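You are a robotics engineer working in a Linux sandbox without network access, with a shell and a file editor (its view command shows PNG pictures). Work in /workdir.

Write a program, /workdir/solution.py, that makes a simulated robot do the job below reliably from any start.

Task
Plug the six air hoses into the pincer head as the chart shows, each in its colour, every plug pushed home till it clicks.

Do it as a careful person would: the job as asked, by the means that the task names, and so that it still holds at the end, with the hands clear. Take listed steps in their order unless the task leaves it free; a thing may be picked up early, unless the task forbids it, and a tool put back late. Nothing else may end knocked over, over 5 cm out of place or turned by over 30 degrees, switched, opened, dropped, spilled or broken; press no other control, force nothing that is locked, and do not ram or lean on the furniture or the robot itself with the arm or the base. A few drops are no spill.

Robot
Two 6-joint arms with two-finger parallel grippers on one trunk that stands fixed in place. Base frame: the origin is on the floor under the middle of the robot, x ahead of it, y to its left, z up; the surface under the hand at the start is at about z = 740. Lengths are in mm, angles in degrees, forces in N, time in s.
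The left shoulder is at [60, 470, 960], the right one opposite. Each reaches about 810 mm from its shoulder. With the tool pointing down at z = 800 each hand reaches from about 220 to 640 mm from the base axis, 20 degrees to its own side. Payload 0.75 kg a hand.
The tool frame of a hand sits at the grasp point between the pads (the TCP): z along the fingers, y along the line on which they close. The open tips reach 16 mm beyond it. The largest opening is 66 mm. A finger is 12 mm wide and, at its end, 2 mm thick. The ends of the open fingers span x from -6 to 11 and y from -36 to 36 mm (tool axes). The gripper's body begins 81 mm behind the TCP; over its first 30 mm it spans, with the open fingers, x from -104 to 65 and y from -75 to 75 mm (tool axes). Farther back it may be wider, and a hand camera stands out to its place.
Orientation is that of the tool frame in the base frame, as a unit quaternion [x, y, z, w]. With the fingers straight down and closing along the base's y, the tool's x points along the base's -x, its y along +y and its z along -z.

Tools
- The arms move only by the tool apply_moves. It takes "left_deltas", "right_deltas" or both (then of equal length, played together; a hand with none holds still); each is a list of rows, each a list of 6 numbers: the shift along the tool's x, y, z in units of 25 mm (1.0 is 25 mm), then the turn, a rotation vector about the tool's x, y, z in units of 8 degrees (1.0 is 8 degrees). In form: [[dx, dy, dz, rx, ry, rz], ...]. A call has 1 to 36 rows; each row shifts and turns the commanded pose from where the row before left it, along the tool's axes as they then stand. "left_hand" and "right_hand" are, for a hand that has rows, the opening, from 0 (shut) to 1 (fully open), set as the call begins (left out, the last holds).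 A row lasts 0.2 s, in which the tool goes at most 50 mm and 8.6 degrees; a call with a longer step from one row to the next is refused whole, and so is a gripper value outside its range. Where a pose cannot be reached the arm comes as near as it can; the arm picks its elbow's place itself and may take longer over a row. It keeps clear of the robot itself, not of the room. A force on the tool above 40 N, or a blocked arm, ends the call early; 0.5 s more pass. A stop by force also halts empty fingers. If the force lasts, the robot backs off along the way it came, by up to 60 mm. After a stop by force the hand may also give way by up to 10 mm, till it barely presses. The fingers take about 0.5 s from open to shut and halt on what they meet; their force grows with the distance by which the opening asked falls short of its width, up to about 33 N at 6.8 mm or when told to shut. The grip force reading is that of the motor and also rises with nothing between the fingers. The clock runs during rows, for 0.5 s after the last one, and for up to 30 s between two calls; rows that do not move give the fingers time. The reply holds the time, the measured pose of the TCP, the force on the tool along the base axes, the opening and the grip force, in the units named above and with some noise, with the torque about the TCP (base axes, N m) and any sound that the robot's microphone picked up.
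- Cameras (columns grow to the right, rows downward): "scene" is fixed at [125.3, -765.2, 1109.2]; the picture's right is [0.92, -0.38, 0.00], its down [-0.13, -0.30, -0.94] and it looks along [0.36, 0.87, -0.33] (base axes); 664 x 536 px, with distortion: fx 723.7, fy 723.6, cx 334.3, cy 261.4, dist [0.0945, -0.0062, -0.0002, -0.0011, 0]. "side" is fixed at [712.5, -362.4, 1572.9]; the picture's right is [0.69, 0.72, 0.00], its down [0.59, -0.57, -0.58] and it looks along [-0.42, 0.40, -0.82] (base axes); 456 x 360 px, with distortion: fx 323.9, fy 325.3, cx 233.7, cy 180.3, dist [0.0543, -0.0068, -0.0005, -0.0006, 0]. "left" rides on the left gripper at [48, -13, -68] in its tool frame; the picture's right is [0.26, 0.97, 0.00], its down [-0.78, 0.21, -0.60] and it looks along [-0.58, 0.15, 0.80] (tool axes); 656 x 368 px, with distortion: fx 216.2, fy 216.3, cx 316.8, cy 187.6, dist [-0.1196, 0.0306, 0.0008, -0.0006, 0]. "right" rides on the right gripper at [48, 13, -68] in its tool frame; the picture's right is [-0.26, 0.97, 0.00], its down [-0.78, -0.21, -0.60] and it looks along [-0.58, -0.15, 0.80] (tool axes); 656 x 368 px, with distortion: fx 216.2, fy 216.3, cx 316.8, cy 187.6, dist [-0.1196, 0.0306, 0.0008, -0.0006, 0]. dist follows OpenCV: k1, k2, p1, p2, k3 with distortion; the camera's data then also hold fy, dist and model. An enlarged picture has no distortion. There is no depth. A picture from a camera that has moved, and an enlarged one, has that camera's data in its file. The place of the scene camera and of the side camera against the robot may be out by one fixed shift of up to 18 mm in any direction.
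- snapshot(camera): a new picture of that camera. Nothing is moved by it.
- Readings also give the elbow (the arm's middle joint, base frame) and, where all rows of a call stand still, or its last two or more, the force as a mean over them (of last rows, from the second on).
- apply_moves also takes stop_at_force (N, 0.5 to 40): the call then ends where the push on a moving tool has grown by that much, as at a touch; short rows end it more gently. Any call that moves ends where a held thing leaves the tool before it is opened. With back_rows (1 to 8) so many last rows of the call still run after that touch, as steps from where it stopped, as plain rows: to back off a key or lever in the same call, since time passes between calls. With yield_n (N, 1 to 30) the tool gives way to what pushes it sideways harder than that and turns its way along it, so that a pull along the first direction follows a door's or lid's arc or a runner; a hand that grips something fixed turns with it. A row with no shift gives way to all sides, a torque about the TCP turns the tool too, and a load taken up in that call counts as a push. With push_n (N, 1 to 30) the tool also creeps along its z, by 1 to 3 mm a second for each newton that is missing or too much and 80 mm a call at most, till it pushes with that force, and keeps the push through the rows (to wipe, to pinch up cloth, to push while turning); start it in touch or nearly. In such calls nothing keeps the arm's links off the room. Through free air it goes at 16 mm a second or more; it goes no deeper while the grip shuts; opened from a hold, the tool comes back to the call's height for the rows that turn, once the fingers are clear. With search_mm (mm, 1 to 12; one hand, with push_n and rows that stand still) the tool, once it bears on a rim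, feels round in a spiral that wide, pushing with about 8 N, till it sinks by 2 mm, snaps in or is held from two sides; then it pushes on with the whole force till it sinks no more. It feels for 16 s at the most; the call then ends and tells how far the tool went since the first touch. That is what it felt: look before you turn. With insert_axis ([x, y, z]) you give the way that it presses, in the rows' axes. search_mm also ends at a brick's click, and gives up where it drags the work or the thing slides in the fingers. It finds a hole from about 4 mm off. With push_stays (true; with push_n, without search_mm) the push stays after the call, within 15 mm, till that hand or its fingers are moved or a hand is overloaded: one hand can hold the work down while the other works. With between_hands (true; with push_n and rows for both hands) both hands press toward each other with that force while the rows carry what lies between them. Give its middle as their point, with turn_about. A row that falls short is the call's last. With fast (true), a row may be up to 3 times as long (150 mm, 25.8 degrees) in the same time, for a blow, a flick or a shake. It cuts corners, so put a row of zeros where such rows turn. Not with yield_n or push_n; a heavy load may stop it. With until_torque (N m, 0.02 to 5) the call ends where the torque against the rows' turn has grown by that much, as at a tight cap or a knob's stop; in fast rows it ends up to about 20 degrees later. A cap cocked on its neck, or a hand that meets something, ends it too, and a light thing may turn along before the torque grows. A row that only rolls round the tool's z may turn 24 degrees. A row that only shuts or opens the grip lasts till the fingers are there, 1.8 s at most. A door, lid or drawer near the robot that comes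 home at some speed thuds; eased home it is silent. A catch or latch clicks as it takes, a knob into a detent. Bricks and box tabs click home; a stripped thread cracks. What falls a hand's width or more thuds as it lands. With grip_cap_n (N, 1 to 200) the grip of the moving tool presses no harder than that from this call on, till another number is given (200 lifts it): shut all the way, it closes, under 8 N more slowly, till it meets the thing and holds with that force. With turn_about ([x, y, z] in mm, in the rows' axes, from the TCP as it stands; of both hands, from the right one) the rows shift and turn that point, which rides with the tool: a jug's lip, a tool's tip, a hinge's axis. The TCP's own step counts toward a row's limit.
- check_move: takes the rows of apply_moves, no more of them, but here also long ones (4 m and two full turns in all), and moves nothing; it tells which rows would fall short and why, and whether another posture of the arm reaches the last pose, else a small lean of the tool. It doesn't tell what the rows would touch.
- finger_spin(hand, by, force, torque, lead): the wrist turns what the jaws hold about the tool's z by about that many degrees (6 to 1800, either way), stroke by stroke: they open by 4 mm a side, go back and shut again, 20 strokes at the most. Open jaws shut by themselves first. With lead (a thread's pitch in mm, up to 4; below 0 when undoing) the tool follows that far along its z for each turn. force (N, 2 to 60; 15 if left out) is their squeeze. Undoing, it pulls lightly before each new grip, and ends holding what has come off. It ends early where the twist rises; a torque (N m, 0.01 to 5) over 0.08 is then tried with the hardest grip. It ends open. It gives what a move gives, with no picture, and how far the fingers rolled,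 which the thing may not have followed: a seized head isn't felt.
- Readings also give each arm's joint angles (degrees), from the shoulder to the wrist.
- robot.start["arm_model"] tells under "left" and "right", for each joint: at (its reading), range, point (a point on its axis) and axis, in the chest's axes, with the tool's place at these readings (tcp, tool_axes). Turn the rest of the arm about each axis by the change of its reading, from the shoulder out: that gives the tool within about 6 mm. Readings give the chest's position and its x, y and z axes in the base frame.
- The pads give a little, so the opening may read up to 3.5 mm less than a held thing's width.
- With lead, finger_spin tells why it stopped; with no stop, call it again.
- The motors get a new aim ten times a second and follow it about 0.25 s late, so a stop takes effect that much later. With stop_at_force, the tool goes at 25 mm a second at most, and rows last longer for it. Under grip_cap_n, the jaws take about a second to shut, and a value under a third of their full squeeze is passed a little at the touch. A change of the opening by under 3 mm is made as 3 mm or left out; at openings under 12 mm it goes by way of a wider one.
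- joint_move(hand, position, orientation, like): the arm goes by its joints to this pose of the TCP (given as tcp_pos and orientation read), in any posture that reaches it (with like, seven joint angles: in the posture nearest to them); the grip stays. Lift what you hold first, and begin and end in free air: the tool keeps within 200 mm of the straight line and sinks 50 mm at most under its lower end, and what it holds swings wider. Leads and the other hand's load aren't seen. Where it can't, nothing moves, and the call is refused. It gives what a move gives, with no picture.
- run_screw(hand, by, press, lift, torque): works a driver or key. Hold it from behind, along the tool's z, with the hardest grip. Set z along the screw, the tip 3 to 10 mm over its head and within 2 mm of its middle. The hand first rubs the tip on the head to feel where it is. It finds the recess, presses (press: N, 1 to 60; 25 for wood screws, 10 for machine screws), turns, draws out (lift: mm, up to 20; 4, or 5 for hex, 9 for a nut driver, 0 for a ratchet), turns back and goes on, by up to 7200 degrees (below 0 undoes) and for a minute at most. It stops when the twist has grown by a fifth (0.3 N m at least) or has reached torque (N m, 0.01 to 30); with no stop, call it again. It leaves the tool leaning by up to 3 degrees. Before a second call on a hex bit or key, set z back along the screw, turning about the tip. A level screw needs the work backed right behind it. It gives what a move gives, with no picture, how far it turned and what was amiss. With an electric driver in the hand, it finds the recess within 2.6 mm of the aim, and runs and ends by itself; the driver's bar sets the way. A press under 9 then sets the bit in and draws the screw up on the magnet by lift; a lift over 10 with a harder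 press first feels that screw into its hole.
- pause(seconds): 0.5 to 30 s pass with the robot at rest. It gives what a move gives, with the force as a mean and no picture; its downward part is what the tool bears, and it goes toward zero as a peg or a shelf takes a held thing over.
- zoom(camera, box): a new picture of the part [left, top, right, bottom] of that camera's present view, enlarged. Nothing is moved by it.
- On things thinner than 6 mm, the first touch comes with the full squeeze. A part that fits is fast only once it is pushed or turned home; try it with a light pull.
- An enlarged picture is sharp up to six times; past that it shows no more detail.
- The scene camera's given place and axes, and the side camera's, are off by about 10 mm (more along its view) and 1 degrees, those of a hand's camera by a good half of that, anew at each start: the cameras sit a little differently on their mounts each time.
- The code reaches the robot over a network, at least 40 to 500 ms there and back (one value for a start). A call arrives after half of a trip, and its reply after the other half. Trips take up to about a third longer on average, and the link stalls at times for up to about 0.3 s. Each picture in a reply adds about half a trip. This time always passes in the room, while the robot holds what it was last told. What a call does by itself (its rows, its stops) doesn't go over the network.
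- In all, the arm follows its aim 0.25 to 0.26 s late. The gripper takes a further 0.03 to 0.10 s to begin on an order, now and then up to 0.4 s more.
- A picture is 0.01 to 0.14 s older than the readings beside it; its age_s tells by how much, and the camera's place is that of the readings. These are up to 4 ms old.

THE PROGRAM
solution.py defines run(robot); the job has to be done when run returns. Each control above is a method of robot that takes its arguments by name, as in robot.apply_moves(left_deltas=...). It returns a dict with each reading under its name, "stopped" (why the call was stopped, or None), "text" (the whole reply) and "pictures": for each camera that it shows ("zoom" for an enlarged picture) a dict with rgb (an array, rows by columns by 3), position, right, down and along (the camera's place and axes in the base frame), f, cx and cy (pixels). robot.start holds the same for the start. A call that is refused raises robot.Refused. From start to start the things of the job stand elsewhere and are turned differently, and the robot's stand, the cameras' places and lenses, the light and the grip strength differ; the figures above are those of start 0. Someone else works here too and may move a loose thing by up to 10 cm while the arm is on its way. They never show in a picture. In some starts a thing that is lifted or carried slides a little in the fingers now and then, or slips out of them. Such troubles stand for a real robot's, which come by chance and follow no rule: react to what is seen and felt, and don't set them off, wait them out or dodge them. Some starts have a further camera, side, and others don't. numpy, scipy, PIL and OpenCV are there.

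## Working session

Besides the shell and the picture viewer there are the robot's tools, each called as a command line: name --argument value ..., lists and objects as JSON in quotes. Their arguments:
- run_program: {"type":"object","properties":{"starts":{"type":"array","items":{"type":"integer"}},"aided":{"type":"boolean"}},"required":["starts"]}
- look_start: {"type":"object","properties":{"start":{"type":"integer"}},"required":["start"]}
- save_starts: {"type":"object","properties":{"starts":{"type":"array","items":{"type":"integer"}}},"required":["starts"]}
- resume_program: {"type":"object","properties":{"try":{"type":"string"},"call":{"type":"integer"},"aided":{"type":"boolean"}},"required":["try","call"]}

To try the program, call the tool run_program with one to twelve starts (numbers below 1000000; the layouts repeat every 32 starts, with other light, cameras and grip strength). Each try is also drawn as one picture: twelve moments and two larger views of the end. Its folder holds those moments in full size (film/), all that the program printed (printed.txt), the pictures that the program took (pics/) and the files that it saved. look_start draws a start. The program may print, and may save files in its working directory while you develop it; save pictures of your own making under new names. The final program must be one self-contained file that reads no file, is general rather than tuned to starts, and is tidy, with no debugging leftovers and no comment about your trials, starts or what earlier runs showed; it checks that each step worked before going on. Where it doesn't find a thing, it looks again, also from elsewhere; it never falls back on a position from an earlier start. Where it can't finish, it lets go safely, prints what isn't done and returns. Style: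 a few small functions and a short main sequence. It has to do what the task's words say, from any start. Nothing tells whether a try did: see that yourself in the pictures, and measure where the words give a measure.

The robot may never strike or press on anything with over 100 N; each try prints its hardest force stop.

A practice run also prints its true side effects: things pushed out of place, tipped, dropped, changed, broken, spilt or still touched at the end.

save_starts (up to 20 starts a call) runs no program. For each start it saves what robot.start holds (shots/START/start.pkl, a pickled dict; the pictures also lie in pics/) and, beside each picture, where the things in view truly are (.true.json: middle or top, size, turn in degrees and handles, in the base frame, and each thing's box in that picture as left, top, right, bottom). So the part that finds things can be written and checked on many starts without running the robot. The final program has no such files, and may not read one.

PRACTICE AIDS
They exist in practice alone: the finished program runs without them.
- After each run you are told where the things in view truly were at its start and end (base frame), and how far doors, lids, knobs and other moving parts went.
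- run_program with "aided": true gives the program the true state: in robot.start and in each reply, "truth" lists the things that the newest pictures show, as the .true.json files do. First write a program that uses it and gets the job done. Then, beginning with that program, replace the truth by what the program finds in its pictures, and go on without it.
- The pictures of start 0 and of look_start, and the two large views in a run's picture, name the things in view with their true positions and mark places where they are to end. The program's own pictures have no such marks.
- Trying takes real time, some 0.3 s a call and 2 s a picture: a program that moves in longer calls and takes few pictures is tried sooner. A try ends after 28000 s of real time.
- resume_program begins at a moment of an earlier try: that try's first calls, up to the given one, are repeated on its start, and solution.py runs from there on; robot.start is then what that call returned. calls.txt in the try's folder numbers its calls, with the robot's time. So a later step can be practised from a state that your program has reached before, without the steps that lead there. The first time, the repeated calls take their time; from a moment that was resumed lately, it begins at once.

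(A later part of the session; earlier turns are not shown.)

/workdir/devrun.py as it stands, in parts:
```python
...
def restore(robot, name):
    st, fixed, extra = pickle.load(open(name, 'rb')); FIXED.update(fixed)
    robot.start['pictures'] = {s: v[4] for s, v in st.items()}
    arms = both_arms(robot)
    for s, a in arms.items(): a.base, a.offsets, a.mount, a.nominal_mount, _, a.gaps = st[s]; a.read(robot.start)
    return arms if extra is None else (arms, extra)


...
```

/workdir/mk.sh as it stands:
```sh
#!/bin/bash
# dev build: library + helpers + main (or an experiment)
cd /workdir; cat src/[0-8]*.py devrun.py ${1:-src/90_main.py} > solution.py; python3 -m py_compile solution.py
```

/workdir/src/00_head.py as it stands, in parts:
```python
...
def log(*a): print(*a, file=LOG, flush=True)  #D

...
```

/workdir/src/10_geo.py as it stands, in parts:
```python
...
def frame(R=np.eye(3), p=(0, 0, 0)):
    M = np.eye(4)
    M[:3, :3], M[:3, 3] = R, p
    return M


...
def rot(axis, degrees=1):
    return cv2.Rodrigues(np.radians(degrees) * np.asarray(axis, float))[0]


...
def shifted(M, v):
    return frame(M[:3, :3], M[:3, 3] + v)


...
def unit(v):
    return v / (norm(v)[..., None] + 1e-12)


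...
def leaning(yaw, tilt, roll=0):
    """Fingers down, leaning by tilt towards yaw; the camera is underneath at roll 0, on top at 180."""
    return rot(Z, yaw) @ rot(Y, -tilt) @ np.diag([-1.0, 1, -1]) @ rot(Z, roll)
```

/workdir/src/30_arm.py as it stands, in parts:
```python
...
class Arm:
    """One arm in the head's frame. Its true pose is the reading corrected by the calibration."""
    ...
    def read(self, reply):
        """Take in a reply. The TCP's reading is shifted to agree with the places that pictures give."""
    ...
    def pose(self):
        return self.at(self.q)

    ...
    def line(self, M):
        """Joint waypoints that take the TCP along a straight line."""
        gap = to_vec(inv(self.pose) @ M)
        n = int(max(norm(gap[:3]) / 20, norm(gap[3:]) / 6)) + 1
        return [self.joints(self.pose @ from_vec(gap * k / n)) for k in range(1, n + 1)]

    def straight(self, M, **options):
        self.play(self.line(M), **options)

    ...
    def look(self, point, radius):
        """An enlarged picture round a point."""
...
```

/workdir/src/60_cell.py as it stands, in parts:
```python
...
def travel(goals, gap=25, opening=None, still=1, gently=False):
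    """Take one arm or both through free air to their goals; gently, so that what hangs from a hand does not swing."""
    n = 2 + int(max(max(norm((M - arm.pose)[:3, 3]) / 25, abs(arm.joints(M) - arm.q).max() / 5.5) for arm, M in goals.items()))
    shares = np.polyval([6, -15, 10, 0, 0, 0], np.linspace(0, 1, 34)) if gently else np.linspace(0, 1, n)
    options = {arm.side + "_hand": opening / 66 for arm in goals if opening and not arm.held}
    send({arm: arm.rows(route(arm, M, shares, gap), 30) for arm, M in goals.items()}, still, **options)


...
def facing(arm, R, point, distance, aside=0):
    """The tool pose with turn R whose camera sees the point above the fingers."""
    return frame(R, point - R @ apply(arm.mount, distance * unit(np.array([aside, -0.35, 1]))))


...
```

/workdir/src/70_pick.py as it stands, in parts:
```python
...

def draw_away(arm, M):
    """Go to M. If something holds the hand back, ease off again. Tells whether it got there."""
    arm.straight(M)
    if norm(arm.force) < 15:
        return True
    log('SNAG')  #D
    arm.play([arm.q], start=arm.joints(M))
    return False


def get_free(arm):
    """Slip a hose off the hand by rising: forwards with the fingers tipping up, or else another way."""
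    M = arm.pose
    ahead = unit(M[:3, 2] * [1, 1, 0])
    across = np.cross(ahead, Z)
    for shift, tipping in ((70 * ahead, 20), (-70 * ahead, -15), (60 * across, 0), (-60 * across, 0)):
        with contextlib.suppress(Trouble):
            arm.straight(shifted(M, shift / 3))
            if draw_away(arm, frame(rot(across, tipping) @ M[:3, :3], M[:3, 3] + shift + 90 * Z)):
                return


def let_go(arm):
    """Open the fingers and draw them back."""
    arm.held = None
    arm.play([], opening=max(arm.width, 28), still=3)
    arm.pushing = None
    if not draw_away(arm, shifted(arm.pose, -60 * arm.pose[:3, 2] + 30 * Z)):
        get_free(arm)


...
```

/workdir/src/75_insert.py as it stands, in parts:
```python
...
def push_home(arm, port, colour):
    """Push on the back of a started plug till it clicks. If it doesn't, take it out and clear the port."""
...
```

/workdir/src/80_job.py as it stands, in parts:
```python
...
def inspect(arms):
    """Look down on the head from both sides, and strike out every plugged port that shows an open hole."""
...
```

```bash
cd /workdir && cat src/60_cell.py src/65_find.py src/68_plan.py
```

```text
# ---------------------------------------------------------------- moving about

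def ground(points, plugged=(), margin=0, wary=False):
    """Height of the solids under these points, grown sideways by margin; if wary, with the hoses and the chart."""
    plugs = [(x - 7, x + 7, y - 7, y + 7, 31 + 50 * wary) for x, y, _ in (PORTS[name] for name in plugged)]
    boxes = np.vstack([BLOCKS, *plugs, *CHART_ROOM[:3 * wary]])
    p = np.asarray(points)[..., None, :2]
    inside = ((p > boxes[:, [0, 2]] - margin) & (p < boxes[:, [1, 3]] + margin)).all(-1)
    return np.where(inside, boxes[:, 4], TABLE).max(-1)


def clearance(M, opening, *surroundings):
    """Height of the hand above the things under it."""
    points = apply(M, hand_outline(opening))
    return (points[:, 2] - ground(points, *surroundings)).min()


def route(arm, M, shares, gap):
    """Joint waypoints to M: the TCP on a straight line, raised where the hand needs it."""
    joints, line = arm.q + np.outer(shares, arm.joints(M) - arm.q), arm.pose[:3, 3] + np.outer(shares, (M - arm.pose)[:3, 3])
    lack = [gap - clearance(arm.at(arm.with_wrist(q, p)), arm.width, arm.plugged, 20, True) for q, p in zip(joints, line)]
    steps = abs(np.arange(len(shares)) - np.arange(len(shares))[:, None])
    lift = np.clip((lack - 15.0 * np.maximum(steps - 1, 0)).max(1), 0, None)
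    if lift.max() > 0: log('route', arm.side, len(shares), 'lift', lift.max().round(), lift[0].round(), lift[-1].round())  #D
    return [arm.with_wrist(q, p + up * Z) for q, p, up in zip(joints, line, lift)] + [joints[-1]]


def travel(goals, gap=25, opening=None, still=1, gently=False):
    """Take one arm or both through free air to their goals; gently, so that what hangs from a hand does not swing."""
    n = 2 + int(max(max(norm((M - arm.pose)[:3, 3]) / 25, abs(arm.joints(M) - arm.q).max() / 5.5) for arm, M in goals.items()))
    shares = np.polyval([6, -15, 10, 0, 0, 0], np.linspace(0, 1, 34)) if gently else np.linspace(0, 1, n)
    options = {arm.side + "_hand": opening / 66 for arm in goals if opening and not arm.held}
    send({arm: arm.rows(route(arm, M, shares, gap), 30) for arm, M in goals.items()}, still, **options)


def overlook(arm, x=50, y=260):
    """A pose from which the hand's camera looks down on a place; y counts towards the arm's own side."""
    poses = (frame(leaning(yaw * arm.sign, 42, 180), (x - back, -(y + 100) * arm.sign, 150))
             for yaw in (90, 70) for back in (0, 30, 60, 90))
    return max(poses, key=lambda M: min(arm.room(M), 4))


def park(*arms):
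    """Take these arms out of the way, to where they see the loose hoses."""
    goals = {arm: overlook(arm) for arm in arms}
    if any(norm((M - arm.pose)[:3, 3]) > 20 for arm, M in goals.items()):
        travel(goals, gap=60, opening=66, still=3)


# ---------------------------------------------------------------- calibration

def locate_head(arms):
    """Find the head roughly and make it the origin for both arms. Gives the arm that saw it."""
    for side, x, y in (("left", 0, 40), ("right", 0, -40), ("left", 70, 110), ("right", 70, -110),
                       ("left", -60, 0), ("right", -60, 0)):
        arm = arms[side]
        travel({arm: frame(leaning(20 * arm.sign, 10), (x, y, 170))}, opening=66, still=3)
        view = arm.zoom([100, 0, 540, 250])
        camera = find_head(view)
        if camera is not None:
            change = camera @ inv(view.pose)
            for each in arms.values():
                each.base = frame(rot(Z, heading(change[:2, 0])), change[:3, 3] * [1, 1, 0]) @ each.base
            return arm
        park(arm)
    raise Trouble("the pincer head was not found")


def facing(arm, R, point, distance, aside=0):
    """The tool pose with turn R whose camera sees the point above the fingers."""
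    return frame(R, point - R @ apply(arm.mount, distance * unit(np.array([aside, -0.35, 1]))))


def calibrate(arm):
    """Look at the ports from many sides; fit the arm's base, joint offsets and camera mount to that."""
    sightings = []
    for yaw, tilt, roll in ((-30, 5, 0), (0, 30, 0), (0, 0, 0), (20, -20, 0), (50, 10, 0), (80, 30, 0), (90, 0, 0),
                            (110, 15, 0), (130, 25, 0), (130, 10, 180), (130, 40, 180), (100, 20, 180),
                            (95, 45, 180), (70, 40, 180), (0, 45, 180), (-10, 25, 180)):
        poses = [facing(arm, leaning(yaw * arm.sign, tilt, roll), np.array([x, y * arm.sign, 0]), distance)
                 for x, y, distance in ((50, -10, 190), (40, -40, 170), (40, -60, 210), (30, -70, 160), (0, -100, 190))]
        poses = [M for M in poses if arm.room(M) > 3 and clearance(M, 66, (), 30, True) > 50]
        if poses:
            travel({arm: poses[0]}, gap=55, opening=66, still=3)
            view = arm.zoom([110, 0, 530, 236])
            sightings.append((view.reading, find_head(view)))
    log('sight', [int(c is not None) for r, c in sightings])  #D
    sightings = [(reading, camera) for reading, camera in sightings if camera is not None]
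    if len(sightings) < 4:
        raise Trouble(f"the {arm.side} hand's camera did not see the head often enough")

    def residuals(x):
        gaps = [to_vec(inv(from_vec(x[:6]) @ arm.base @ forward(arm.side, reading + x[6:12])
                           @ arm.nominal_mount @ from_vec(x[12:])) @ camera) for reading, camera in sightings]
        likely = [30, 30, 5, 0.5, 0.5, 5] + [1, 1, 1, 2, 2, 2] + [6, 6, 8, 0.8, 0.8, 0.8]
        return np.r_[np.ravel(np.multiply(gaps, [5, 5, 5, 20, 20, 20])), x / likely]

    fit = least_squares(residuals, np.zeros(18), loss="soft_l1", f_scale=2)
    x = fit.x
    arm.base, arm.offsets, arm.mount = from_vec(x[:6]) @ arm.base, x[6:12], arm.nominal_mount @ from_vec(x[12:])
    log('cal', arm.side, len(sightings), inv(arm.base)[:3, 3], x, 'res %.2f %.2f' % (np.median(abs(fit.fun[:-18])) / 5, abs(fit.fun[:-18]).max() / 5))  #D


def set_up(arms):
    park(*arms.values())
    first = locate_head(arms)
    for arm in sorted(arms.values(), key=lambda a: a is not first):
        calibrate(arm)
        park(arm)


# ---------------------------------------------------------------- finding loose plugs

def sleeve_spots(view, colour, distance):
    """Pixels where there is a patch of this colour as thick as a plug's sleeve."""
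    scale = view.f / distance
    tint = np.clip(view.smooth @ TINT[colour] / np.percentile(view.smooth, 75), 0, None).astype(np.float32)
    disc = lambda mm: cv2.getStructuringElement(cv2.MORPH_ELLIPSE, (int(mm * scale) | 1,) * 2)
    thick = cv2.morphologyEx(tint, cv2.MORPH_OPEN, disc(6))
    patch = cv2.GaussianBlur(thick - cv2.morphologyEx(thick, cv2.MORPH_OPEN, disc(24)), (0, 0), 2 * scale)
    rows, columns = np.nonzero((patch == cv2.dilate(patch, disc(16))) & (patch > 0.06))
    return np.c_[columns, rows][np.argsort(-patch[rows, columns])[:14]]


def resting(centres, axes):
    """A mild penalty for poses in which a plug would not lie flat on what is under it."""
    return 0.03 * np.tanh(abs(centres[:, 2] - ground(centres) - RADIUS) / 4) + 0.03 * np.tanh(abs(axes[:, 2]) / 0.1)


def plug_at(view, colour, pixel):
    """The best lying plug whose sleeve is at this pixel."""
    sleeves = [view.on_level(pixel, level + RADIUS) for level in (0, -35, TABLE)]
    sleeve = next((p for p in sleeves if ground(p, (), 3) + RADIUS >= p[2] - 1), sleeves[-1])
    poses = np.array([np.r_[sleeve + rot(Z, a) @ [13.5 + along, across, 0], rot(Z, a) @ X]
                      for a in range(0, 360, 12) for along in (-3, -1.5, 0, 1.5, 3) for across in (-2, 0, 2)])
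    best = poses[edge_strength(view, colour, poses[:, :3], poses[:, 3:], 1.3).mean(1).argmax()]
    return fit_plug([view], Plug(colour, best[:3], best[3:]), (1.5, 0.1), resting, rounds=10)


def lying_plugs(arm, colour):
    """The plugs of this colour that lie under the hand's camera."""
    view = arm.zoom([90, 0, 566, 268])
    plugs = [plug_at(view, colour, pixel) for pixel in sleeve_spots(view, colour, view.eye[2] - TABLE)]
    keep(view, 'survey', plugs)  #D
    return [plug for plug in plugs if plug.score > 0.33 and plug.centre[0] < 315 and ground(plug.centre, arm.plugged, 12) <= 0]


def survey(arms, colour, place):
    """The loose plugs of this colour that the arms see from where they are parked, or over another place."""
    plugs = []
    for arm in arms.values():
        if place:
            travel({arm: overlook(arm, *place)}, still=3)
        plugs += lying_plugs(arm, colour)
        park(arm)
    plugs.sort(key=lambda plug: -plug.score)
    return [plug for i, plug in enumerate(plugs) if all(norm(plug.centre - better.centre) > 15 for better in plugs[:i])]


def hanging_plug(views, colour, near):
    """The best plug that hangs near this point, or None. The second view tells how far it is from the first."""
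    first, second = views
    distance, plugs = norm(first.eye - near), []
    for ray in unit(first.rays(sleeve_spots(first, colour, distance))):
        axes = [rot(ray, angle) @ -Z for angle in (0, -35, 35)]
        guesses = [Plug(colour, first.eye + distance * ray + 13.5 * axis, axis) for axis in axes]
        seen = max((fit_plug([first], guess, (6, 0.1), rounds=14) for guess in guesses), key=lambda plug: plug.score)
        if seen.score > 0.25:
            centres = first.eye + np.outer(distance + np.arange(-70, 70), unit(seen.centre - first.eye))
            centre = centres[edge_strength(second, colour, centres, seen.axis + 0 * centres, 1.2).mean(1).argmax()]
            plugs.append(fit_plug(views, Plug(colour, centre, seen.axis), (1.5, 0.1)))
    log('hanging', near, plugs)  #D
    return max((plug for plug in plugs if plug.score > 0.36), key=lambda plug: plug.score, default=None)


# ---------------------------------------------------------------- choosing how to hold things

FINGER_END, GRIP_AT, OPENING, HOVER, RELAY_COST = np.array([4.0, 0, 16.3]), -4.0, 24, 130, 50
GOOD_GRIP = Plug(None, np.array([8.5, 0, 14]), unit(np.array([0.743, 0, 0.669])))


def grasp_pose(plug, lean, bank):
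    """The tool leans by lean towards the lying plug's tip and is banked about the plug's axis."""
    pitch = np.degrees(np.arcsin(plug.axis[2]))
    R = rot(plug.axis, bank) @ leaning(heading(plug.axis), lean + pitch, 180)
    down = unit(R[:, 2] - (R[:, 2] @ plug.axis) * plug.axis)
    depth = RADIUS - 0.3 - 5 * abs(np.sin(np.radians(lean))) - (OPENING / 2 - 1) * abs(np.sin(np.radians(bank)))
    return frame(R, plug.at(GRIP_AT) + depth * down - R @ FINGER_END)


def best_grasp(arm, plug):
    """The cost and the style of the best way to take a lying plug. Only a lean of 42 will do for plugging in."""
    options = [(np.inf, None)]
    for lean, extra in ((42, 0), (20, 34), (0, 30), (-20, 40)):
        for bank in (0, -8, 8, -16, 16, -24, 24)[:7 if extra else 5]:
            M = grasp_pose(plug, lean, bank)
            if min(arm.room(M), arm.room(shifted(M, 30 * Z))) > 3 and clearance(M, OPENING, arm.plugged, 4) > -3:
                options.append((abs(bank) + extra, (lean, bank)))
    return min(options, key=lambda option: option[0])


def holding(held, yaw, tip, axis=-Z):
    """The tool pose, leaning towards yaw, that gives the held plug this axis and puts its tip at this point."""
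    R = leaning(yaw, 90 - heading(held.axis[[0, 2]]))
    R = rot(np.degrees(np.cross(R @ held.axis, axis))) @ R
    return frame(R, tip - R @ held.at(TIP))


def hovering(M):
    """From where to come down to M: above it and towards the arm, so as to stay beside the finished hoses."""
    return shifted(M, HOVER * Z - 45 * unit(M[:3, 2] * [1, 1, 0]))


def gap_towards(arm, port, direction):
    """How far from this port the next plug is in this direction."""
    others = (PORTS[name] - PORTS[port] for name in arm.plugged if name != port)
    return min((v @ direction for v in others if v @ direction > 0 and norm(np.cross(v, direction)) < 30), default=np.inf)


def best_yaw(arm, port, neighbours=None, held=GOOD_GRIP, taking=False):
    """The cost and the direction of the best way for this arm to lean over a port and push.
    In taking a plug out, the fingers must not pass over another plug: they would shut round its hose too."""
    neighbours = [PORTS[name] for name in neighbours or arm.plugged if name != port]
    options, outline = [(np.inf, None)], hand_outline(OPENING)
    for yaw in range(-10 * arm.sign, 121 * arm.sign, 10 * arm.sign):
        M = holding(held, yaw, PORTS[port] - 13 * Z)
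        room = min(arm.room(M), arm.room(hovering(M)), arm.room(shifted(M, -30 * Z)) + 1)
        if room > 2:
            points = apply(M, outline[outline[:, 2] < -20])
            crowding = sum(np.exp(-(norm((points - p)[:, :2]) + 0.4 * (points[:, 2] - 30)).min() / 15) for p in neighbours)
            trapping = taking and gap_towards(arm, port, rot(Z, yaw) @ -X) < 110
            options.append((100 * crowding + 200 * trapping + 60 / room + abs(abs(yaw) - 70) / 15, yaw))
    return min(options, key=lambda option: option[0])


def efforts(arms, hoses):
    """What each end of each of these hoses, done in turn, costs in either hand. A row end can change hands."""
    cost, neighbours = {}, list(arms["left"].plugged)
    for number, ring in hoses:
        neighbours += [number, ring]
        cost.update({(arm, port): min(best_yaw(arm, port, neighbours)[0], 400) for arm in arms.values() for port in (number, ring)})
        if SPARE not in neighbours:
            cost.update({(arm, number): min(cost[arm, number], cost[arm.other, number] + RELAY_COST) for arm in arms.values()})
    return cost


def pair_up(plugs):
    """Group the plugs by hose. Each comes with the side on which its partner lies: 1 left, -1 right, 0 unknown."""
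    groups, rest = [], list(plugs)
    while rest:
        plug = rest.pop(0)
        groups.append([(plug, 0)])
        for other in rest:
            along, across = (other.centre - plug.centre) @ np.array([plug.axis, np.cross(Z, plug.axis)]).T
            if abs(along) < 20 and 30 < abs(across) < 62 and other.axis @ plug.axis > 0.8:
                groups[-1] = [(plug, np.sign(across)), (other, -np.sign(across))]
                rest.remove(other)
                break
    return groups


def ways_to_begin(arms, group, hoses, cost):
    """For each of these hoses, the best (cost, arm, plug, style, ports) to make it from this group of plugs."""
    ways = {hose: [(1000, None)] for hose in hoses}
    for plug, side in group:
        doubt = 250 * max(0, 0.45 - plug.score) + 60 * (ground(plug.centre, (), 5) > TABLE) + max(0, plug.centre[0] - 220) / 2
        for arm in arms.values():
            grasp, style = best_grasp(arm, plug)
            misses = sum(norm(plug.centre - place) < 15 for place in arm.misses)
            for hose in hoses:
                for way, (own, other) in ((1, hose), (-1, hose[::-1])):
                    twist = 100 if side == -way * arm.sign else 40 * (side == 0) + 10 * (way < 0)
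                    total = grasp + doubt + 50 * misses + twist + cost[arm, own] + cost[arm.other, other]
                    ways[hose].append((total, arm, plug, style, (own, other)))
    return [min(ways[hose], key=lambda way: way[0]) for hose in hoses]


def choose(arms, plugs, hoses):
    """How to begin the first hose so that suitable ones are left for the others of its colour, or None."""
    cost = efforts(arms, hoses)
    alike = [hose for hose in hoses if colour_of(hose) == colour_of(hoses[0])]
    table = [ways_to_begin(arms, group, alike, cost) for group in pair_up(plugs)]
    totals = np.reshape([[way[0] for way in row] for row in table], (-1, len(alike)))
    log('plugs', plugs, '\n', totals.T)  #D
    rows, columns = linear_sum_assignment(totals - 1000 * (np.arange(len(alike)) == 0))
    ways = [table[row][0] for row in rows[columns == 0]]
    return next((way[1:] for way in ways if way[1]), None)


def colour_of(hose):
    return hose[1].split()[1]
```

```bash
cd /workdir && cat src/75_insert.py src/80_job.py src/90_main.py; cat fin.py last.py lg.sh tr.sh
```

```text
# ---------------------------------------------------------------- plugging in

FINGER_CORNER = np.array([9, 0, 16.3])
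PUSHES = [(8, 0), (14, 0), (19, 0), (23, 0), (25, 2), (26, 4), (28, 2), (30, 0), (32, 0)]
PULLS = [(-6, 0), (-10, 2), (-14, 4), (-18, 4), (-22, 4), (-26, 4), (-30, 4)]


def watching(arm, point, yaw):
    """A pose from which this arm sees, past its own plug, a point that the other one leans over at this yaw."""
    R = leaning(arm.sign * max(65, 120 - abs(yaw)), 48)
    poses = (facing(arm, R, point, distance, -0.33 * arm.sign) for distance in (200, 230, 260))
    return max(poses, key=lambda M: min(arm.room(M), 3))


def measure(arm):
    """Find with both cameras how the plug sits in the fingers; put it down if that will not do."""
    plug, tool = arm.plug, arm.pose
    views = [eye.look(plug.centre, 46) for eye in (arm, arm.other)]
    between_pads = lambda centres, axes: (apply(inv(tool), centres)[:, 1] / 8) ** 2 + (axes @ tool[:3, 1] / 0.3) ** 2
    fits = [fit_plug(views, plug, spread, between_pads) for spread in ((1, 0.03), (2.5, 0.1), (4, 0.2))]
    arm.held = max(fits, key=lambda fit: fit.score).moved(inv(tool))
    log('held', arm.held.centre, 'tip', arm.held.at(TIP), 'ang %.1f %.1f' % (heading(arm.held.axis[[0, 2]]), np.degrees(arm.held.axis[1])), [round(float(f.score), 2) for f in fits])  #D
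    for v in views: keep(v, 'held', arm.plug)  #D
    if arm.held.score < 0.24 or twist(arm) > 24:
        put_down(arm)
        raise Trouble("the plug did not sit properly in the fingers")


def press(arm, point, steps, limit):
    """Push a point of the tool straight down (or pull it up), step by step, till the TCP passes this height or the
    plug clicks; tells whether it came to that. A step is a force, and a side force that goes round to free a jam."""
    M, aim, side = arm.pose, arm.q, np.zeros(3)
    for force, wiggle in [*steps, (0, 0)]:
        off = arm.pose[:3, 3] - M[:3, 3]
        there = arm.pose[2, 3] > limit if steps[0][0] < 0 else arm.pose[2, 3] < limit or arm.plugged.get(arm.pushing)
        if there or abs(arm.force[2]) > 35:
            force = wiggle = 0
        if not wiggle:
            side = np.clip(side - 0.6 * off * [1, 1, 0], -5, 5) * (force != 0)
        q = arm.joints(shifted(M, (off[2] - np.sign(force)) * Z))
        sides = [side] + [side + wiggle * rot(Z, a) @ X for a in range(0, 361, 30) if wiggle] + [side]
        start, aims = aim, [q + lead_for(arm.side, q, point, each - force * Z) for each in sides]
        arm.play([*np.linspace(start, aims[0], 3)[1:], *aims[1:]], start=start)
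        log('     press', force, 'sunk %.1f' % (M[2, 3] - arm.pose[2, 3]), side, wiggle)  #D
        aim = aims[-1]
        if force == 0:
            return there


def lean_over(arm, port, **options):
    """The direction in which this arm is to lean over a port."""
    yaw = best_yaw(arm, port, **options)[1]
    log('PORT', port, arm.side, yaw, round(min(best_yaw(arm, port, **options)[0], 999)), arm.reply['time_s'])  #D
    if yaw is None:
        raise Trouble(f"port {port} is out of reach")
    return yaw


def standing(arm, port, colour=None):
    """The plug that is in this port."""
    return Plug(colour, PORTS[port] + (TIP - (12 if arm.plugged.get(port) else 7.5)) * Z, -Z)


def feel_for_port(arm, M):
    """Set the plug's tip down at M, and else round about it, till it sinks in. Tells whether it did."""
    for radius, count in ((0, 1), (2.2, 6), (4.2, 10)):
        for angle in np.arange(count) * 360 / count:
            aim = shifted(M, radius * rot(Z, angle) @ X)
            arm.settle(shifted(aim, 3 * Z), 0.8)
            if not radius: keep(arm.look(PORTS[arm.pushing] + 15 * Z, 60), 'above', arm.plug, PORTS[arm.pushing]); log('above', arm.plug.at(TIP) - PORTS[arm.pushing])  #D
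            arm.straight(shifted(aim, -3 * Z), step=2)
            press(arm, arm.held.at(TIP), [(4, 0)], M[2, 3] - 6.5)
            if arm.plug.at(TIP)[2] < -2:
                press(arm, arm.held.at(TIP), [(8, 0), (12, 0), (12, 2)], M[2, 3] - 6.5)
                return arm.plug.at(TIP)[2] < -5
            log('PECK', radius, angle, arm.plug.at(TIP) - PORTS[arm.pushing])  #D
    return False


def start_plug(arm, port):
    """Bring the held plug over a port, push it in as far as it goes easily, let go, and see that it stays."""
    hole, yaw, arm.pushing = PORTS[port], lean_over(arm, port, held=arm.held), port
    M, ahead = hovering(holding(arm.held, yaw, hole)), rot(Z, yaw) @ X
    if arm.other.pose[2, 3] < 130:  # rise above the hoses' arches before crossing them
        travel({arm.other: hovering(arm.other.pose)})
    travel({arm: M, arm.other: watching(arm.other, apply(M, arm.held.centre), yaw)}, still=3)
    measure(arm)
    if arm.other.held:  # draw the hose away from this hand's housing
        travel({arm.other: shifted(arm.other.pose, 100 * ahead - 25 * Z)})
    M = holding(arm.held, yaw, hole)
    # Come in low and go a little too far: that pushes aside a hose that leans over the port.
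    arm.straight(shifted(M, (14 if gap_towards(arm, port, -ahead) > 150 else 40) * Z - 45 * ahead), step=15)
    arm.straight(shifted(M, 14 * Z + min(20, gap_towards(arm, port, ahead) - 30) * ahead), step=10)
    if not feel_for_port(arm, M):
        raise Trouble(f"the plug did not enter port {port}")
    log('started', arm.plug.at(TIP) - hole)  #D
    arm.plugged.setdefault(port, False)
    let_go(arm)
    view = arm.look(hole + 12 * Z, 46)
    log('stands', '%.2f' % hole_contrast(view, port)); keep(view, 'stands', port)  #D
    if hole_contrast(view, port) > 1.5:
        del arm.plugged[port]
        raise Trouble(f"the plug did not stay in port {port}")


def take_out(arm, port, colour):
    """Take the plug that is in a port and pull it out."""
    plug = standing(arm, port, colour)
    M = holding(GOOD_GRIP, lean_over(arm, port, taking=True), plug.at(TIP))
    close_in(arm, M, 14)
    arm.settle(M, 1.2, 3)
    try:
        shut_on(arm, plug)
    finally:
        if arm.width < 10:
            del arm.plugged[port]
    arm.pushing = port
    if not press(arm, arm.held.at(TIP), PULLS, M[2, 3] + (16 if arm.plugged[port] else 7)):
        raise Trouble(f"the plug is stuck in port {port}")
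    del arm.plugged[port]
    arm.pushing = None
    arm.straight(shifted(M, 50 * Z), step=8)


def sweep(arm, port):
    """Move the held plug's tip from a port to all four sides, to shove away a hose that lies there."""
    yaw = lean_over(arm, port)
    M = holding(arm.held, yaw, PORTS[port] + 3.5 * Z)
    for direction in (rot(Z, yaw + angle) @ X for angle in (180, 90, -90, 0)):
        arm.settle(M, 1.5, 3)
        arm.straight(shifted(M, min(22, gap_towards(arm, port, direction) - 26) * direction), step=6)
        arm.straight(shifted(arm.pose, 25 * Z), step=8)


def run_up(arm, port, M):
    """From where to come in to M: level if there is room, so as to push a leaning hose up rather than down."""
    back = -unit(M[:3, 2] * [1, 1, 0])
    room = gap_towards(arm, port, back) - 120 if norm((M - arm.pose)[:3, 3]) > 100 else 0
    starts = (shifted(M, distance * back + 8 * Z) for distance in (120, 80) if distance < room)
    return next((start for start in starts if arm.room(start) > 2), M @ frame(p=-55 * Z))


def shut_behind(arm, port):
    """Shut the fingers round the hose just above a started plug; gives that pose, or None if the hose was missed.
    A second try comes in beside the plug itself and rises, to get under a hose that is bent over."""
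    R = leaning(lean_over(arm, port), 48)
    M = frame(R, standing(arm, port).at(-TIP - 4) + unit(R[:, 2] * [1, 1, 0]) - R @ FINGER_CORNER)
    for entry, opening in ((M, 22), (shifted(M, -24 * Z), 30)):
        travel({arm: run_up(arm, port, entry)}, gap=0, opening=opening)
        arm.straight(shifted(entry, 8 * Z), step=12)
        arm.settle(M, 1.2, 3)
        arm.play([], opening=0, still=4)
        if arm.width > 0.8:
            return M
        log('MISSED')  #D
        let_go(arm)


def push_home(arm, port, colour):
    """Push on the back of a started plug till it clicks. If it doesn't, take it out and clear the port."""
    M = shut_behind(arm, port)
    if M is not None:
        arm.straight(shifted(M, -7 * Z), step=2)
        log('contact', arm.pose[:3, 3] - M[:3, 3])  #D
        arm.pushing = port
        press(arm, FINGER_CORNER, PUSHES, M[2, 3] - 13)
        let_go(arm)
    if not arm.plugged[port]:
        take_out(arm, port, colour)
        sweep(arm, port)
        raise Trouble(f"the plug in port {port} did not click")
    log('HOME', port)  #D


# ---------------------------------------------------------------- the job

def must_change_hands(arm, port, neighbours=None):
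    return best_yaw(arm, port, neighbours, arm.held or GOOD_GRIP)[0] > best_yaw(arm.other, port, neighbours)[0] + RELAY_COST


def take_both_ends(arms, hoses):
    """One step towards having a plug of the hose well held in each hand. Tells whether that is so already."""
    holders = [arm for arm in arms.values() if arm.held]
    if not holders:
        pick_hose(arms, hoses)
    elif len(holders) == 1:
        if holders[0].pose[2, 3] < 150:
            park(holders[0].other)
        hang(holders[0])
        catch(holders[0].other)
    elif max(map(twist, holders)) > 12:
        arm = max(holders, key=twist)
        hand_over(arm)
        catch(arm)
    else:
        return True


def next_step(arms, hoses):
    """Bring the first of these hoses one step on, from what the hands hold and what is in the ports."""
    (number, ring), colour, plugged = hoses[0], colour_of(hoses[0]), arms["left"].plugged
    holders = {arm.port: arm for arm in arms.values() if arm.held}
    filled = [port for port in (SPARE, number, ring) if port in plugged and (port in hoses[0] or dict(CHART)[SPARE] not in plugged)]
    if number in plugged and ring in plugged:
        port = ring if plugged[number] else number
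        push_home(fetch(arms, port), port, colour)
    elif not filled:
        if take_both_ends(arms, hoses):
            start_plug(holders[ring], ring)
    elif holders:
        (arm,), port = holders.values(), number if ring in plugged else ring
        start_plug(arm, SPARE if port == number and SPARE not in plugged and must_change_hands(arm, port) else port)
    else:
        cost = efforts(arms, hoses[:1])
        arm = min(arms.values(), key=lambda arm: cost[arm, number] + cost[arm.other, ring])
        arm.port, arm.other.port = number, ring
        take_out(fetch(arms, number if ring in plugged and filled[0] == SPARE else filled[0]), filled[0], colour)


def fetch(arms, port):
    """The arm that is handier at this port; the other one is taken out of its way."""
    arm = min(arms.values(), key=lambda arm: best_yaw(arm, port)[0])
    park(arm.other)
    return arm


def back_off(arms):
    """After trouble: raise the hands that are low, keeping the plugs that are not in a port."""
    stopped = arms["left"].reply["stopped"] or ""
    for arm in arms.values():
        x, y, z = arm.pose[:3, 3]
        with contextlib.suppress(Trouble):
            if z < 70 and arm.held and arm.pushing not in arm.plugged:
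                arm.straight(shifted(arm.pose, 50 * Z), step=15)
            elif z < 70:
                let_go(arm)
            elif arm.side + " hand" in stopped and z < 190 and x < 170 and abs(y) < 200:
                get_free(arm)


def unfinished(arms, hoses):
    """Those of these hoses that have not clicked at both ends."""
    return [hose for hose in hoses if not all(map(arms["left"].plugged.get, hose))]


def connect(arms, hoses):
    """Plug the first of these hoses in."""
    for _ in range(25):
        if not unfinished(arms, hoses[:1]):
            return
        next_step(arms, hoses)
    raise Trouble(f"hose {hoses[0][0]} is getting nowhere")


def inspect(arms):
    """Look down on the head from both sides, and strike out every plugged port that shows an open hole."""
    park(*arms.values())
    for arm in arms.values():
        travel({arm: shifted(overlook(arm, 60, 60), 90 * Z)}, still=3)
        view = arm.zoom([110, 0, 530, 236])
        keep(view, 'inspect', dict(arm.plugged)); log('inspect', *('%s%.1f' % ('*' * (p in arm.plugged), hole_contrast(view, p)) for p in PORTS))  #D
        for port in [port for port in arm.plugged if hole_contrast(view, port) > 1.9]:
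            print(f"The plug has come out of port {port}.")
            del arm.plugged[port]
        park(arm)
    peek(arms['left'], [50, 0, 30], 170)  #D


def work_order(arms):
    """The chart's hoses; the spare port's own hose comes last if the one after it has to change hands."""
    return CHART[:4] + CHART[:3:-1] if must_change_hands(arms["left"], "6", PORTS.keys() - {"4"}) else CHART


def persist(arms, step, *arguments):
    """Do a step. After trouble, back off and take it up again from where things stand."""
    for _ in range(8):
        try:
            return step(arms, *arguments)
        except Trouble as trouble:
            print(f"Trouble: {str(trouble).split(';')[0]}.")
            log('TROUBLE', trouble, arms['left'].reply['time_s'])  #D
            peek(arms['left'], [50, 0, 100], 450, 'scene')  #D
            back_off(arms)
    raise Trouble("there was too much trouble")


def clear_away(arms):
    """Put down what the hands hold and take them out of the way."""
    if all(arm.held for arm in arms.values()):
        hand_over(min(arms.values(), key=lambda arm: arm.pose[2, 3]))
    for arm in arms.values():
        if arm.held:
            put_down(arm)
    park(*arms.values())


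def run(robot):
    arms = both_arms(robot)
    FIXED.update({k: {n: v[n] for n in ('rgb', 'f', 'cx', 'cy', 'position', 'right', 'down', 'along')} for k, v in robot.start['pictures'].items() if k in ('side', 'scene')})  #D
    with contextlib.suppress(Trouble):
        persist(arms, set_up)
        dump(arms)  #D
        order = work_order(arms)
        for _ in range(len(order) + 2):
            if unfinished(arms, order):
                log('HOSE', unfinished(arms, order)[0], arms['left'].reply['time_s'])  #D
                persist(arms, connect, unfinished(arms, order))
                persist(arms, inspect)
    with contextlib.suppress(Trouble):
        persist(arms, clear_away)
    for number, ring in unfinished(arms, CHART):
        print(f"Not done: the hose from port {number} to {ring}.")
# fin.py run : the last inspection view of each try, sounds, hole contrasts
import sys,re
from lib import *
from mont import mont
ims=[];names=[]
for d in sorted(glob.glob('runs/'+sys.argv[1]+'_*')):
    L=open(d+'/log.txt').read(); ins=re.findall(r'^inspect.*',L,re.M)
    print(d[5:],'snap',len({m for m in re.findall(r' (\d+\.\d) p .*heard: snap',L)}),'pop',L.count('heard: pop'),'thud',L.count('heard: thud'),'max plugged',max(map(float,re.findall(r'\*([\d.]+)',' '.join(ins))),default=0),'SNAG',L.count('SNAG'),'PECK',L.count('PECK'),'MISS',L.count('MISSED'),'stands',max(map(float,re.findall(r'^stands.* ([-\d.]+)$',L,re.M))))
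    v=[x for x in views(d[5:]) if x[0]=='inspect'][-1][1]; c=v.project(np.array([66,0,15.])).astype(int)
    ims.append(cv2.resize(cv2.getRectSubPix(v.rgb,(240,240),(float(c[0]),float(c[1]))),None,fx=1.65,fy=1.65,interpolation=cv2.INTER_CUBIC)[:,:,::-1].copy()); names.append(d[14:])
mont(ims,4,'v/a.png',1,names)
# last.py run n cols : the last n zoom pictures of a run
import glob,cv2,sys
from mont import mont
f=sorted(glob.glob('runs/'+sys.argv[1]+'/pics/*zoom.png'),key=lambda x:int(x.split('/')[-1].split('_')[0]))[-int(sys.argv[2]):]
cols=int(sys.argv[3]); W=1600//cols
ims=[cv2.imread(x) for x in f]; ims=[cv2.resize(i,(W,int(W*i.shape[0]/i.shape[1])),interpolation=cv2.INTER_AREA) for i in ims]
mont(ims,cols,'v/a.png',1,[x.split('/')[-1][:4] for x in f])
#!/bin/bash
# compact log
grep -v '^   [lr] \|  press\|^route\|^plugs\|^sight\|^ \+\[\|^near [rb][el][du]\|^HOME\|^above' runs/$1/log.txt | sed 's/ \+/ /g; s/\(hanging [^]]*\] [^,]*\),.*/\1/' | cut -c1-${2:-120}
#!/bin/bash
# lines before the k-th trouble: tr.sh run k before [after]
f=runs/$1/log.txt; n=$(grep -n "^TROUBLE" $f | sed -n "$2p" | cut -d: -f1); [ -z "$n" ] && n=$(wc -l < $f)
sed -n "$((n-$3)),$((n+${4:-0}))p" $f | sed 's/ \+/ /g; s/\[ /[/g; s/stopped in row \([0-9]*\).*passed its limit at/STOP \1/; s/(the readings.*//; s/\.0\b//g' | cut -c1-${W:-135}
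```

```bash
cd /workdir && grep -c SNAG runs/04[0-9]*/log.txt | grep -v ':0'; for f in $(grep -l SNAG runs/04[3-9]*/log.txt); do echo $f; grep -B3 -A4 -m1 SNAG $f | sed 's/ \+/ /g' | cut -c1-140; done
```

```text
runs/043_start2/log.txt:1
runs/045_start32/log.txt:2
runs/045_start44/log.txt:2
runs/046_start61/log.txt:2
runs/049_start81/log.txt:1
runs/043_start2/log.txt
 press 0 sunk 6.4 [-0. 0. 0.] 0
 r 1577.9 p [ 67.2 -100.5 44.5] e [-0.3 -0.9 -3.2] F [-0.1 -0.8 2.9] q [ 20 26 118 75 46 -130] w 28.3 
 r 1580.3 p [ 61.7 -139.1 97.4] e [ -5.3 6.1 -17.1] F [ 8.5 7. -11.7] q [ 15 17 120 63 53 -121] w 27.8 
SNAG
 r 1581.4 p [ 60.4 -137.9 92.9] e [-1.3 1.2 -4.5] F [-0.1 -0.6 0.6] q [ 15 17 120 64 53 -121] w 27.5 
 r 1582.6 p [ 56.5 -117.2 91.2] e [-3. -2.7 -1.7] F [-4.7 -2.7 1. ] q [ 18 18 119 65 51 -120] w 27.5 
 r 1584.7 p [ 57.5 -73.8 162.7] e [ -0.2 -5.9 -20.2] F [ 2.1 -1.4 -12.3] q [ 20 16 117 81 61 -122] w 27.9 
HOME RIGHT red
runs/045_start32/log.txt
 l 979.0 p [-52.4 -7.4 266.2] e [-7.4 -5.7 -3.5] F [-0.6 -0.3 -2.6] q [ 49 0 111 68 35 -82] w 29.3 heard: pop stops so far: 1, the hardest a
 r 980.1 p [-20.8 -33.6 167.7] e [-1.5 -0.6 2.8] F [-2.9 -7. 0.1] q [ 72 22 94 -50 37 74] w 12.5 stops so far: 1, the hardest at 40 N
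 r 982.4 p [ 22.4 -15. 228.8] e [ 1.7 -6.1 -26.1] F [ -6.1 -16.9 -11.8] q [ 71 23 91 -75 37 89] w 12.5 stops so far: 1, the hardest at 40 N
SNAG
 r 983.3 p [ 22.6 -15.2 222.4] e [ 0.2 -0.2 -6.4] F [-4.3 -6.8 -4.2] q [ 71 23 91 -74 37 89] w 12.5 stops so far: 1, the hardest at 40 N
 r 985.3 p [-50.8 -54.1 165.2] e [8.4 2.9 0.2] F [ 3.1 6.4 -1.8] q [ 75 18 102 -55 37 82] w 12.5 stops so far: 1, the hardest at 40 N
 r 987.3 p [-92. -84.6 239.9] e [ 7.2 -3.5 -15. ] F [ 8.3 8.9 -12.3] q [ 76 10 91 -25 61 52] w 12.2 stops so far: 1, the hardest at 40 N
SNAG
runs/045_start44/log.txt
 l 958.6 p [-51.1 2.6 264.4] e [ 2.5 -0.1 -10.5] F [ 0.5 -0.5 -2.2] q [ 49 -1 114 71 35 -85] w 30.5 stops so far: 1, the hardest at 40 N
 r 959.8 p [-16.8 -34. 169.5] e [-0.1 -0.3 3.4] F [-3.2 -7.3 -1.2] q [ 72 23 93 -51 37 73] w 12.5 stops so far: 1, the hardest at 40 N
 r 961.5 p [ 21.9 -15.7 229. ] e [ -1.5 -5.9 -27.1] F [ -7.9 -19. -12.3] q [ 71 23 89 -75 37 88] w 12.5 stops so far: 1, the hardest at 40 N
SNAG
 r 962.5 p [ 22. -16.3 223.5] e [ 0.2 -0.6 -5.5] F [-3.7 -9.4 -3.5] q [ 71 23 89 -74 37 87] w 12.5 stops so far: 1, the hardest at 40 N
 r 964.5 p [-50.3 -53.6 165.3] e [ 6.4 4.2 -0.8] F [ 1.9 7.4 -2.4] q [ 75 18 101 -56 38 82] w 12.5 stops so far: 1, the hardest at 40 N
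 r 966.5 p [-90.2 -86.5 241.1] e [ 6.6 -4.7 -15. ] F [ 7.1 7.9 -10.7] q [ 76 10 90 -25 60 52] w 12.5 stops so far: 1, the hardest at 40 N
SNAG
runs/046_start61/log.txt
 press 0 sunk 5.2 [ 0. -0. 0.] 0
 l 660.2 p [130.1 4.3 47.4] e [-0.3 0.5 -0.4] F [-3. 2.3 0.1] q [ 32 51 67 55 35 -79] w 28.4 
 l 662.1 p [102.9 38.7 83.7] e [-12.3 -7.6 -33.9] F [ 9.6 -8.5 -12.2] q [ 30 40 79 54 37 -79] w 28.4 
SNAG
 l 663.4 p [102.7 37.9 81. ] e [-0.2 -0.7 -2.7] F [ 1.2 -0.9 1.3] q [ 30 40 79 54 36 -79] w 28.4 
 l 664.7 p [107.7 18.1 77.3] e [-2.4 2.3 -3.7] F [-6.4 4.3 1.6] q [ 32 43 74 51 37 -74] w 28.4 
 l 666.9 p [114.6 -23.1 115.9] e [-10.2 5.4 -55.1] F [ -9.6 4.8 -22.4] q [ 33 45 71 75 36 -95] w 28.4 
SNAG
runs/049_start81/log.txt
 press 0 sunk 6.5 [ 0. -0. 0.] 0
 r 641.6 p [131.9 -4.3 43.4] e [ 0.1 -0.8 -4. ] F [-2.1 -1.7 2.5] q [ 30 54 60 54 45 -84] w 28.3 
 r 643.4 p [109.8 -42. 66.6] e [-14.5 6.1 -47. ] F [ 17.3 12.4 -15.3] q [ 28 46 71 53 48 -85] w 28.3 
SNAG
 r 644.6 p [106.9 -41.5 63.8] e [-2.8 0.6 -2.8] F [-4.4 -1.3 0.3] q [ 28 46 71 53 48 -85] w 28.3 
 r 645.9 p [107.4 -19.9 63.2] e [-1.7 -1.7 -0.6] F [-8.4 -5.3 1.7] q [ 30 48 67 51 48 -81] w 28.3 
 r 648.0 p [113.7 27. 132.1] e [ 0.3 -1.2 -21.7] F [ 0.1 0.9 -4.9] q [ 31 48 63 74 50 -92] w 28.3 heard: pop
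HOME TOE blue
```

```bash
cd /workdir && cp -r src old/src_049 && python3 - <<'EOF'
p='src/70_pick.py'
s=open(p).read()
a=s.index('def draw_away'); b=s.index('def let_go')
s=s[:a]+'''def draw_away(arm, M):
    """Rise to M by stages. If a hose holds the hand down, go most of the way back. Tells whether it got there."""
    origin = arm.pose
    for stage in np.array_split(arm.line(M), 2):
        arm.play(stage)
        if arm.force[2] < -8:
            log('SNAG')  #D
            arm.straight(shifted(origin, (arm.pose - origin)[:3, 3] * [0.5, 0.5, 0.2]), start=stage[-1])
            return False
    return True


def get_free(arm):
    """Slip a hose off the hand: slide sideways, away from the head's middle, and rise; or else another way."""
    M = shifted(arm.pose, max(0, 55 - arm.pose[2, 3]) * Z)
    ahead = unit(M[:3, 2] * [1, 1, 0])
    across = np.cross(ahead, Z)
    aside = across * np.sign(across @ (M[:3, 3] - 50 * X))
    for slide, further, tipping in ((50 * aside, -40, 0), (23 * ahead, 47, 20), (-50 * aside, -40, 0)):
        with contextlib.suppress(Trouble):
            arm.straight(shifted(M, slide))
            if draw_away(arm, frame(rot(across, tipping) @ M[:3, :3], M[:3, 3] + slide + further * ahead + 85 * Z)):
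                return


'''+s[b:]
open(p,'w').write(s)
EOF
cat > e_snag2.py <<'EOF'


def run(robot):
    arms = restore(robot, '/workdir/runs/RUN/st.pkl')
    a = arms['SIDE']; b = a.other
    a.plugged.update(PLUGGED)
    travel({b: facing(b, leaning(-50 * a.sign, 62), np.array([90, -60 * a.sign, 80.]), 330)}, still=3)
    old = Arm.play
    def play(self, *args, **kw):
        old(self, *args, **kw)
        if self.held is None and self.pushing is None and self.plugged.get(PORT): b.look(np.array([90, -50 * a.sign, 80.]), 200)
    Arm.play = play
    push_home(a, PORT, COLOUR)
    Arm.play = old
    inspect(arms)
EOF
sed "s/RUN/049_start81/; s/SIDE/right/; s/PLUGGED/{'3': True, '5': True, 'TOE red': True, 'TOE blue': False}/; s/PORT/'TOE blue'/g; s/COLOUR/'blue'/" e_snag2.py > e_tmp.py && ./mk.sh e_tmp.py && ls runs | tail -5; grep -n "" runs/046_start61/calls.txt | sed -n 1,3p; grep -n "^PORT\|^HOME\|SNAG\|MISSED" runs/046_start61/log.txt | head -20; grep -n "^PORT\|^HOME\|SNAG\|MISSED" runs/043_start2/log.txt | tail -22
```

```text
049_start86
049_start93
050_start81
051_start81
052_start61
1:1 6.9 s apply_moves
2:2 13.9 s apply_moves
3:3 14.1 s zoom
79:PORT TOE red left -70 4 277.6
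103:PORT 3 right 30 8 309.2
130:PORT 3 left -80 5 354.0
148:HOME 3
150:PORT TOE red right 70 11 388.0
168:HOME TOE red
205:PORT TOE blue left -70 21 511.5
231:PORT 5 right 90 5 545.2
261:PORT 5 right 90 5 594.0
284:HOME 5
286:PORT TOE blue left -70 21 631.2
306:SNAG
310:SNAG
318:HOME TOE blue
357:PORT LEFT red left -70 3 797.6
380:PORT 4 right 20 47 828.0
406:PORT 4 left -20 48 870.2
426:PORT 2 left -70 10 906.5
454:PORT 2 left -70 10 949.2
464:PORT LEFT red left -70 3 966.2
407:HOME LEFT red
437:PORT LEFT blue left -90 11 930.6
463:PORT 1 right -10 46 965.6
490:PORT 1 left -90 11 1009.7
508:HOME 1
509:PORT LEFT blue left -90 11 1033.7
528:HOME LEFT blue
557:PORT RIGHT blue right 80 3 1140.2
580:PORT 4 left -20 70 1170.1
608:PORT 4 right 90 61 1211.3
626:PORT 6 right 110 10 1238.4
658:PORT 6 right 110 10 1289.7
675:HOME 6
676:PORT RIGHT blue right 80 4 1309.0
695:HOME RIGHT blue
723:PORT RIGHT red right 90 15 1420.2
760:PORT 4 left -20 70 1471.1
788:PORT 4 left -20 74 1515.6
807:HOME 4
811:PORT RIGHT red right 90 15 1547.3
828:SNAG
832:HOME RIGHT red
```

resume_program --try "049_start81" --call 255

```text
start 81: the program ran to its end; ended at 683 s after 33 calls; force stops 0; side effects: none; picture: runs/053_start81/film.png
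truly, at the start (base frame, mm): blue air hose middle [337.0, 259.0, 743.0]; blue hose plug middle [332.0, 158.0, 747.0], turned 10.0 degrees; blue hose plug middle [375.0, 165.0, 747.0], turned 11.0 degrees; red air hose middle [521.0, 307.0, 743.0]; red hose plug middle [474.0, 218.0, 747.0], turned -15.0 degrees; red hose plug middle [516.0, 206.0, 747.0], turned 164.0 degrees; red air hose middle [644.0, 253.0, 743.0]; red hose plug middle [592.0, 167.0, 747.0], turned -18.0 degrees; red hose plug middle [634.0, 153.0, 747.0], turned 161.0 degrees; red air hose middle [407.0, -363.0, 746.0]; red hose plug middle [357.0, -272.0, 747.0], turned -160.0 degrees; red hose plug middle [393.0, -266.0, 747.0], turned -159.0 degrees; blue air hose middle [468.0, -367.0, 744.0]; blue hose plug middle [456.0, -268.0, 747.0], turned 175.0 degrees; blue hose plug middle [498.0, -270.0, 747.0], turned 176.0 degrees; blue air hose middle [617.0, -369.0, 743.0]
truly, at the end (base frame, mm): blue air hose middle [513.0, -103.0, 881.0]; blue hose plug middle [570.0, -50.0, 791.0], turned 103.0 degrees; blue hose plug middle [438.0, -110.0, 791.0], turned 144.0 degrees; red air hose middle [521.0, 307.0, 743.0]; red hose plug middle [474.0, 218.0, 747.0], turned -15.0 degrees; red hose plug middle [516.0, 206.0, 747.0], turned 164.0 degrees; red air hose middle [644.0, 253.0, 743.0]; red hose plug middle [592.0, 167.0, 747.0], turned -18.0 degrees; red hose plug middle [634.0, 153.0, 747.0], turned 161.0 degrees; red air hose middle [466.0, 10.0, 807.0]; red hose plug middle [505.0, -50.0, 791.0], turned 81.0 degrees; red hose plug middle [438.0, -30.0, 791.0], turned -34.0 degrees; blue air hose middle [388.0, -308.0, 743.0]; blue hose plug middle [425.0, -215.0, 747.0], turned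 133.0 degrees; blue hose plug middle [494.0, -269.0, 747.0], turned -58.0 degrees; blue air hose middle [617.0, -369.0, 743.0]
```

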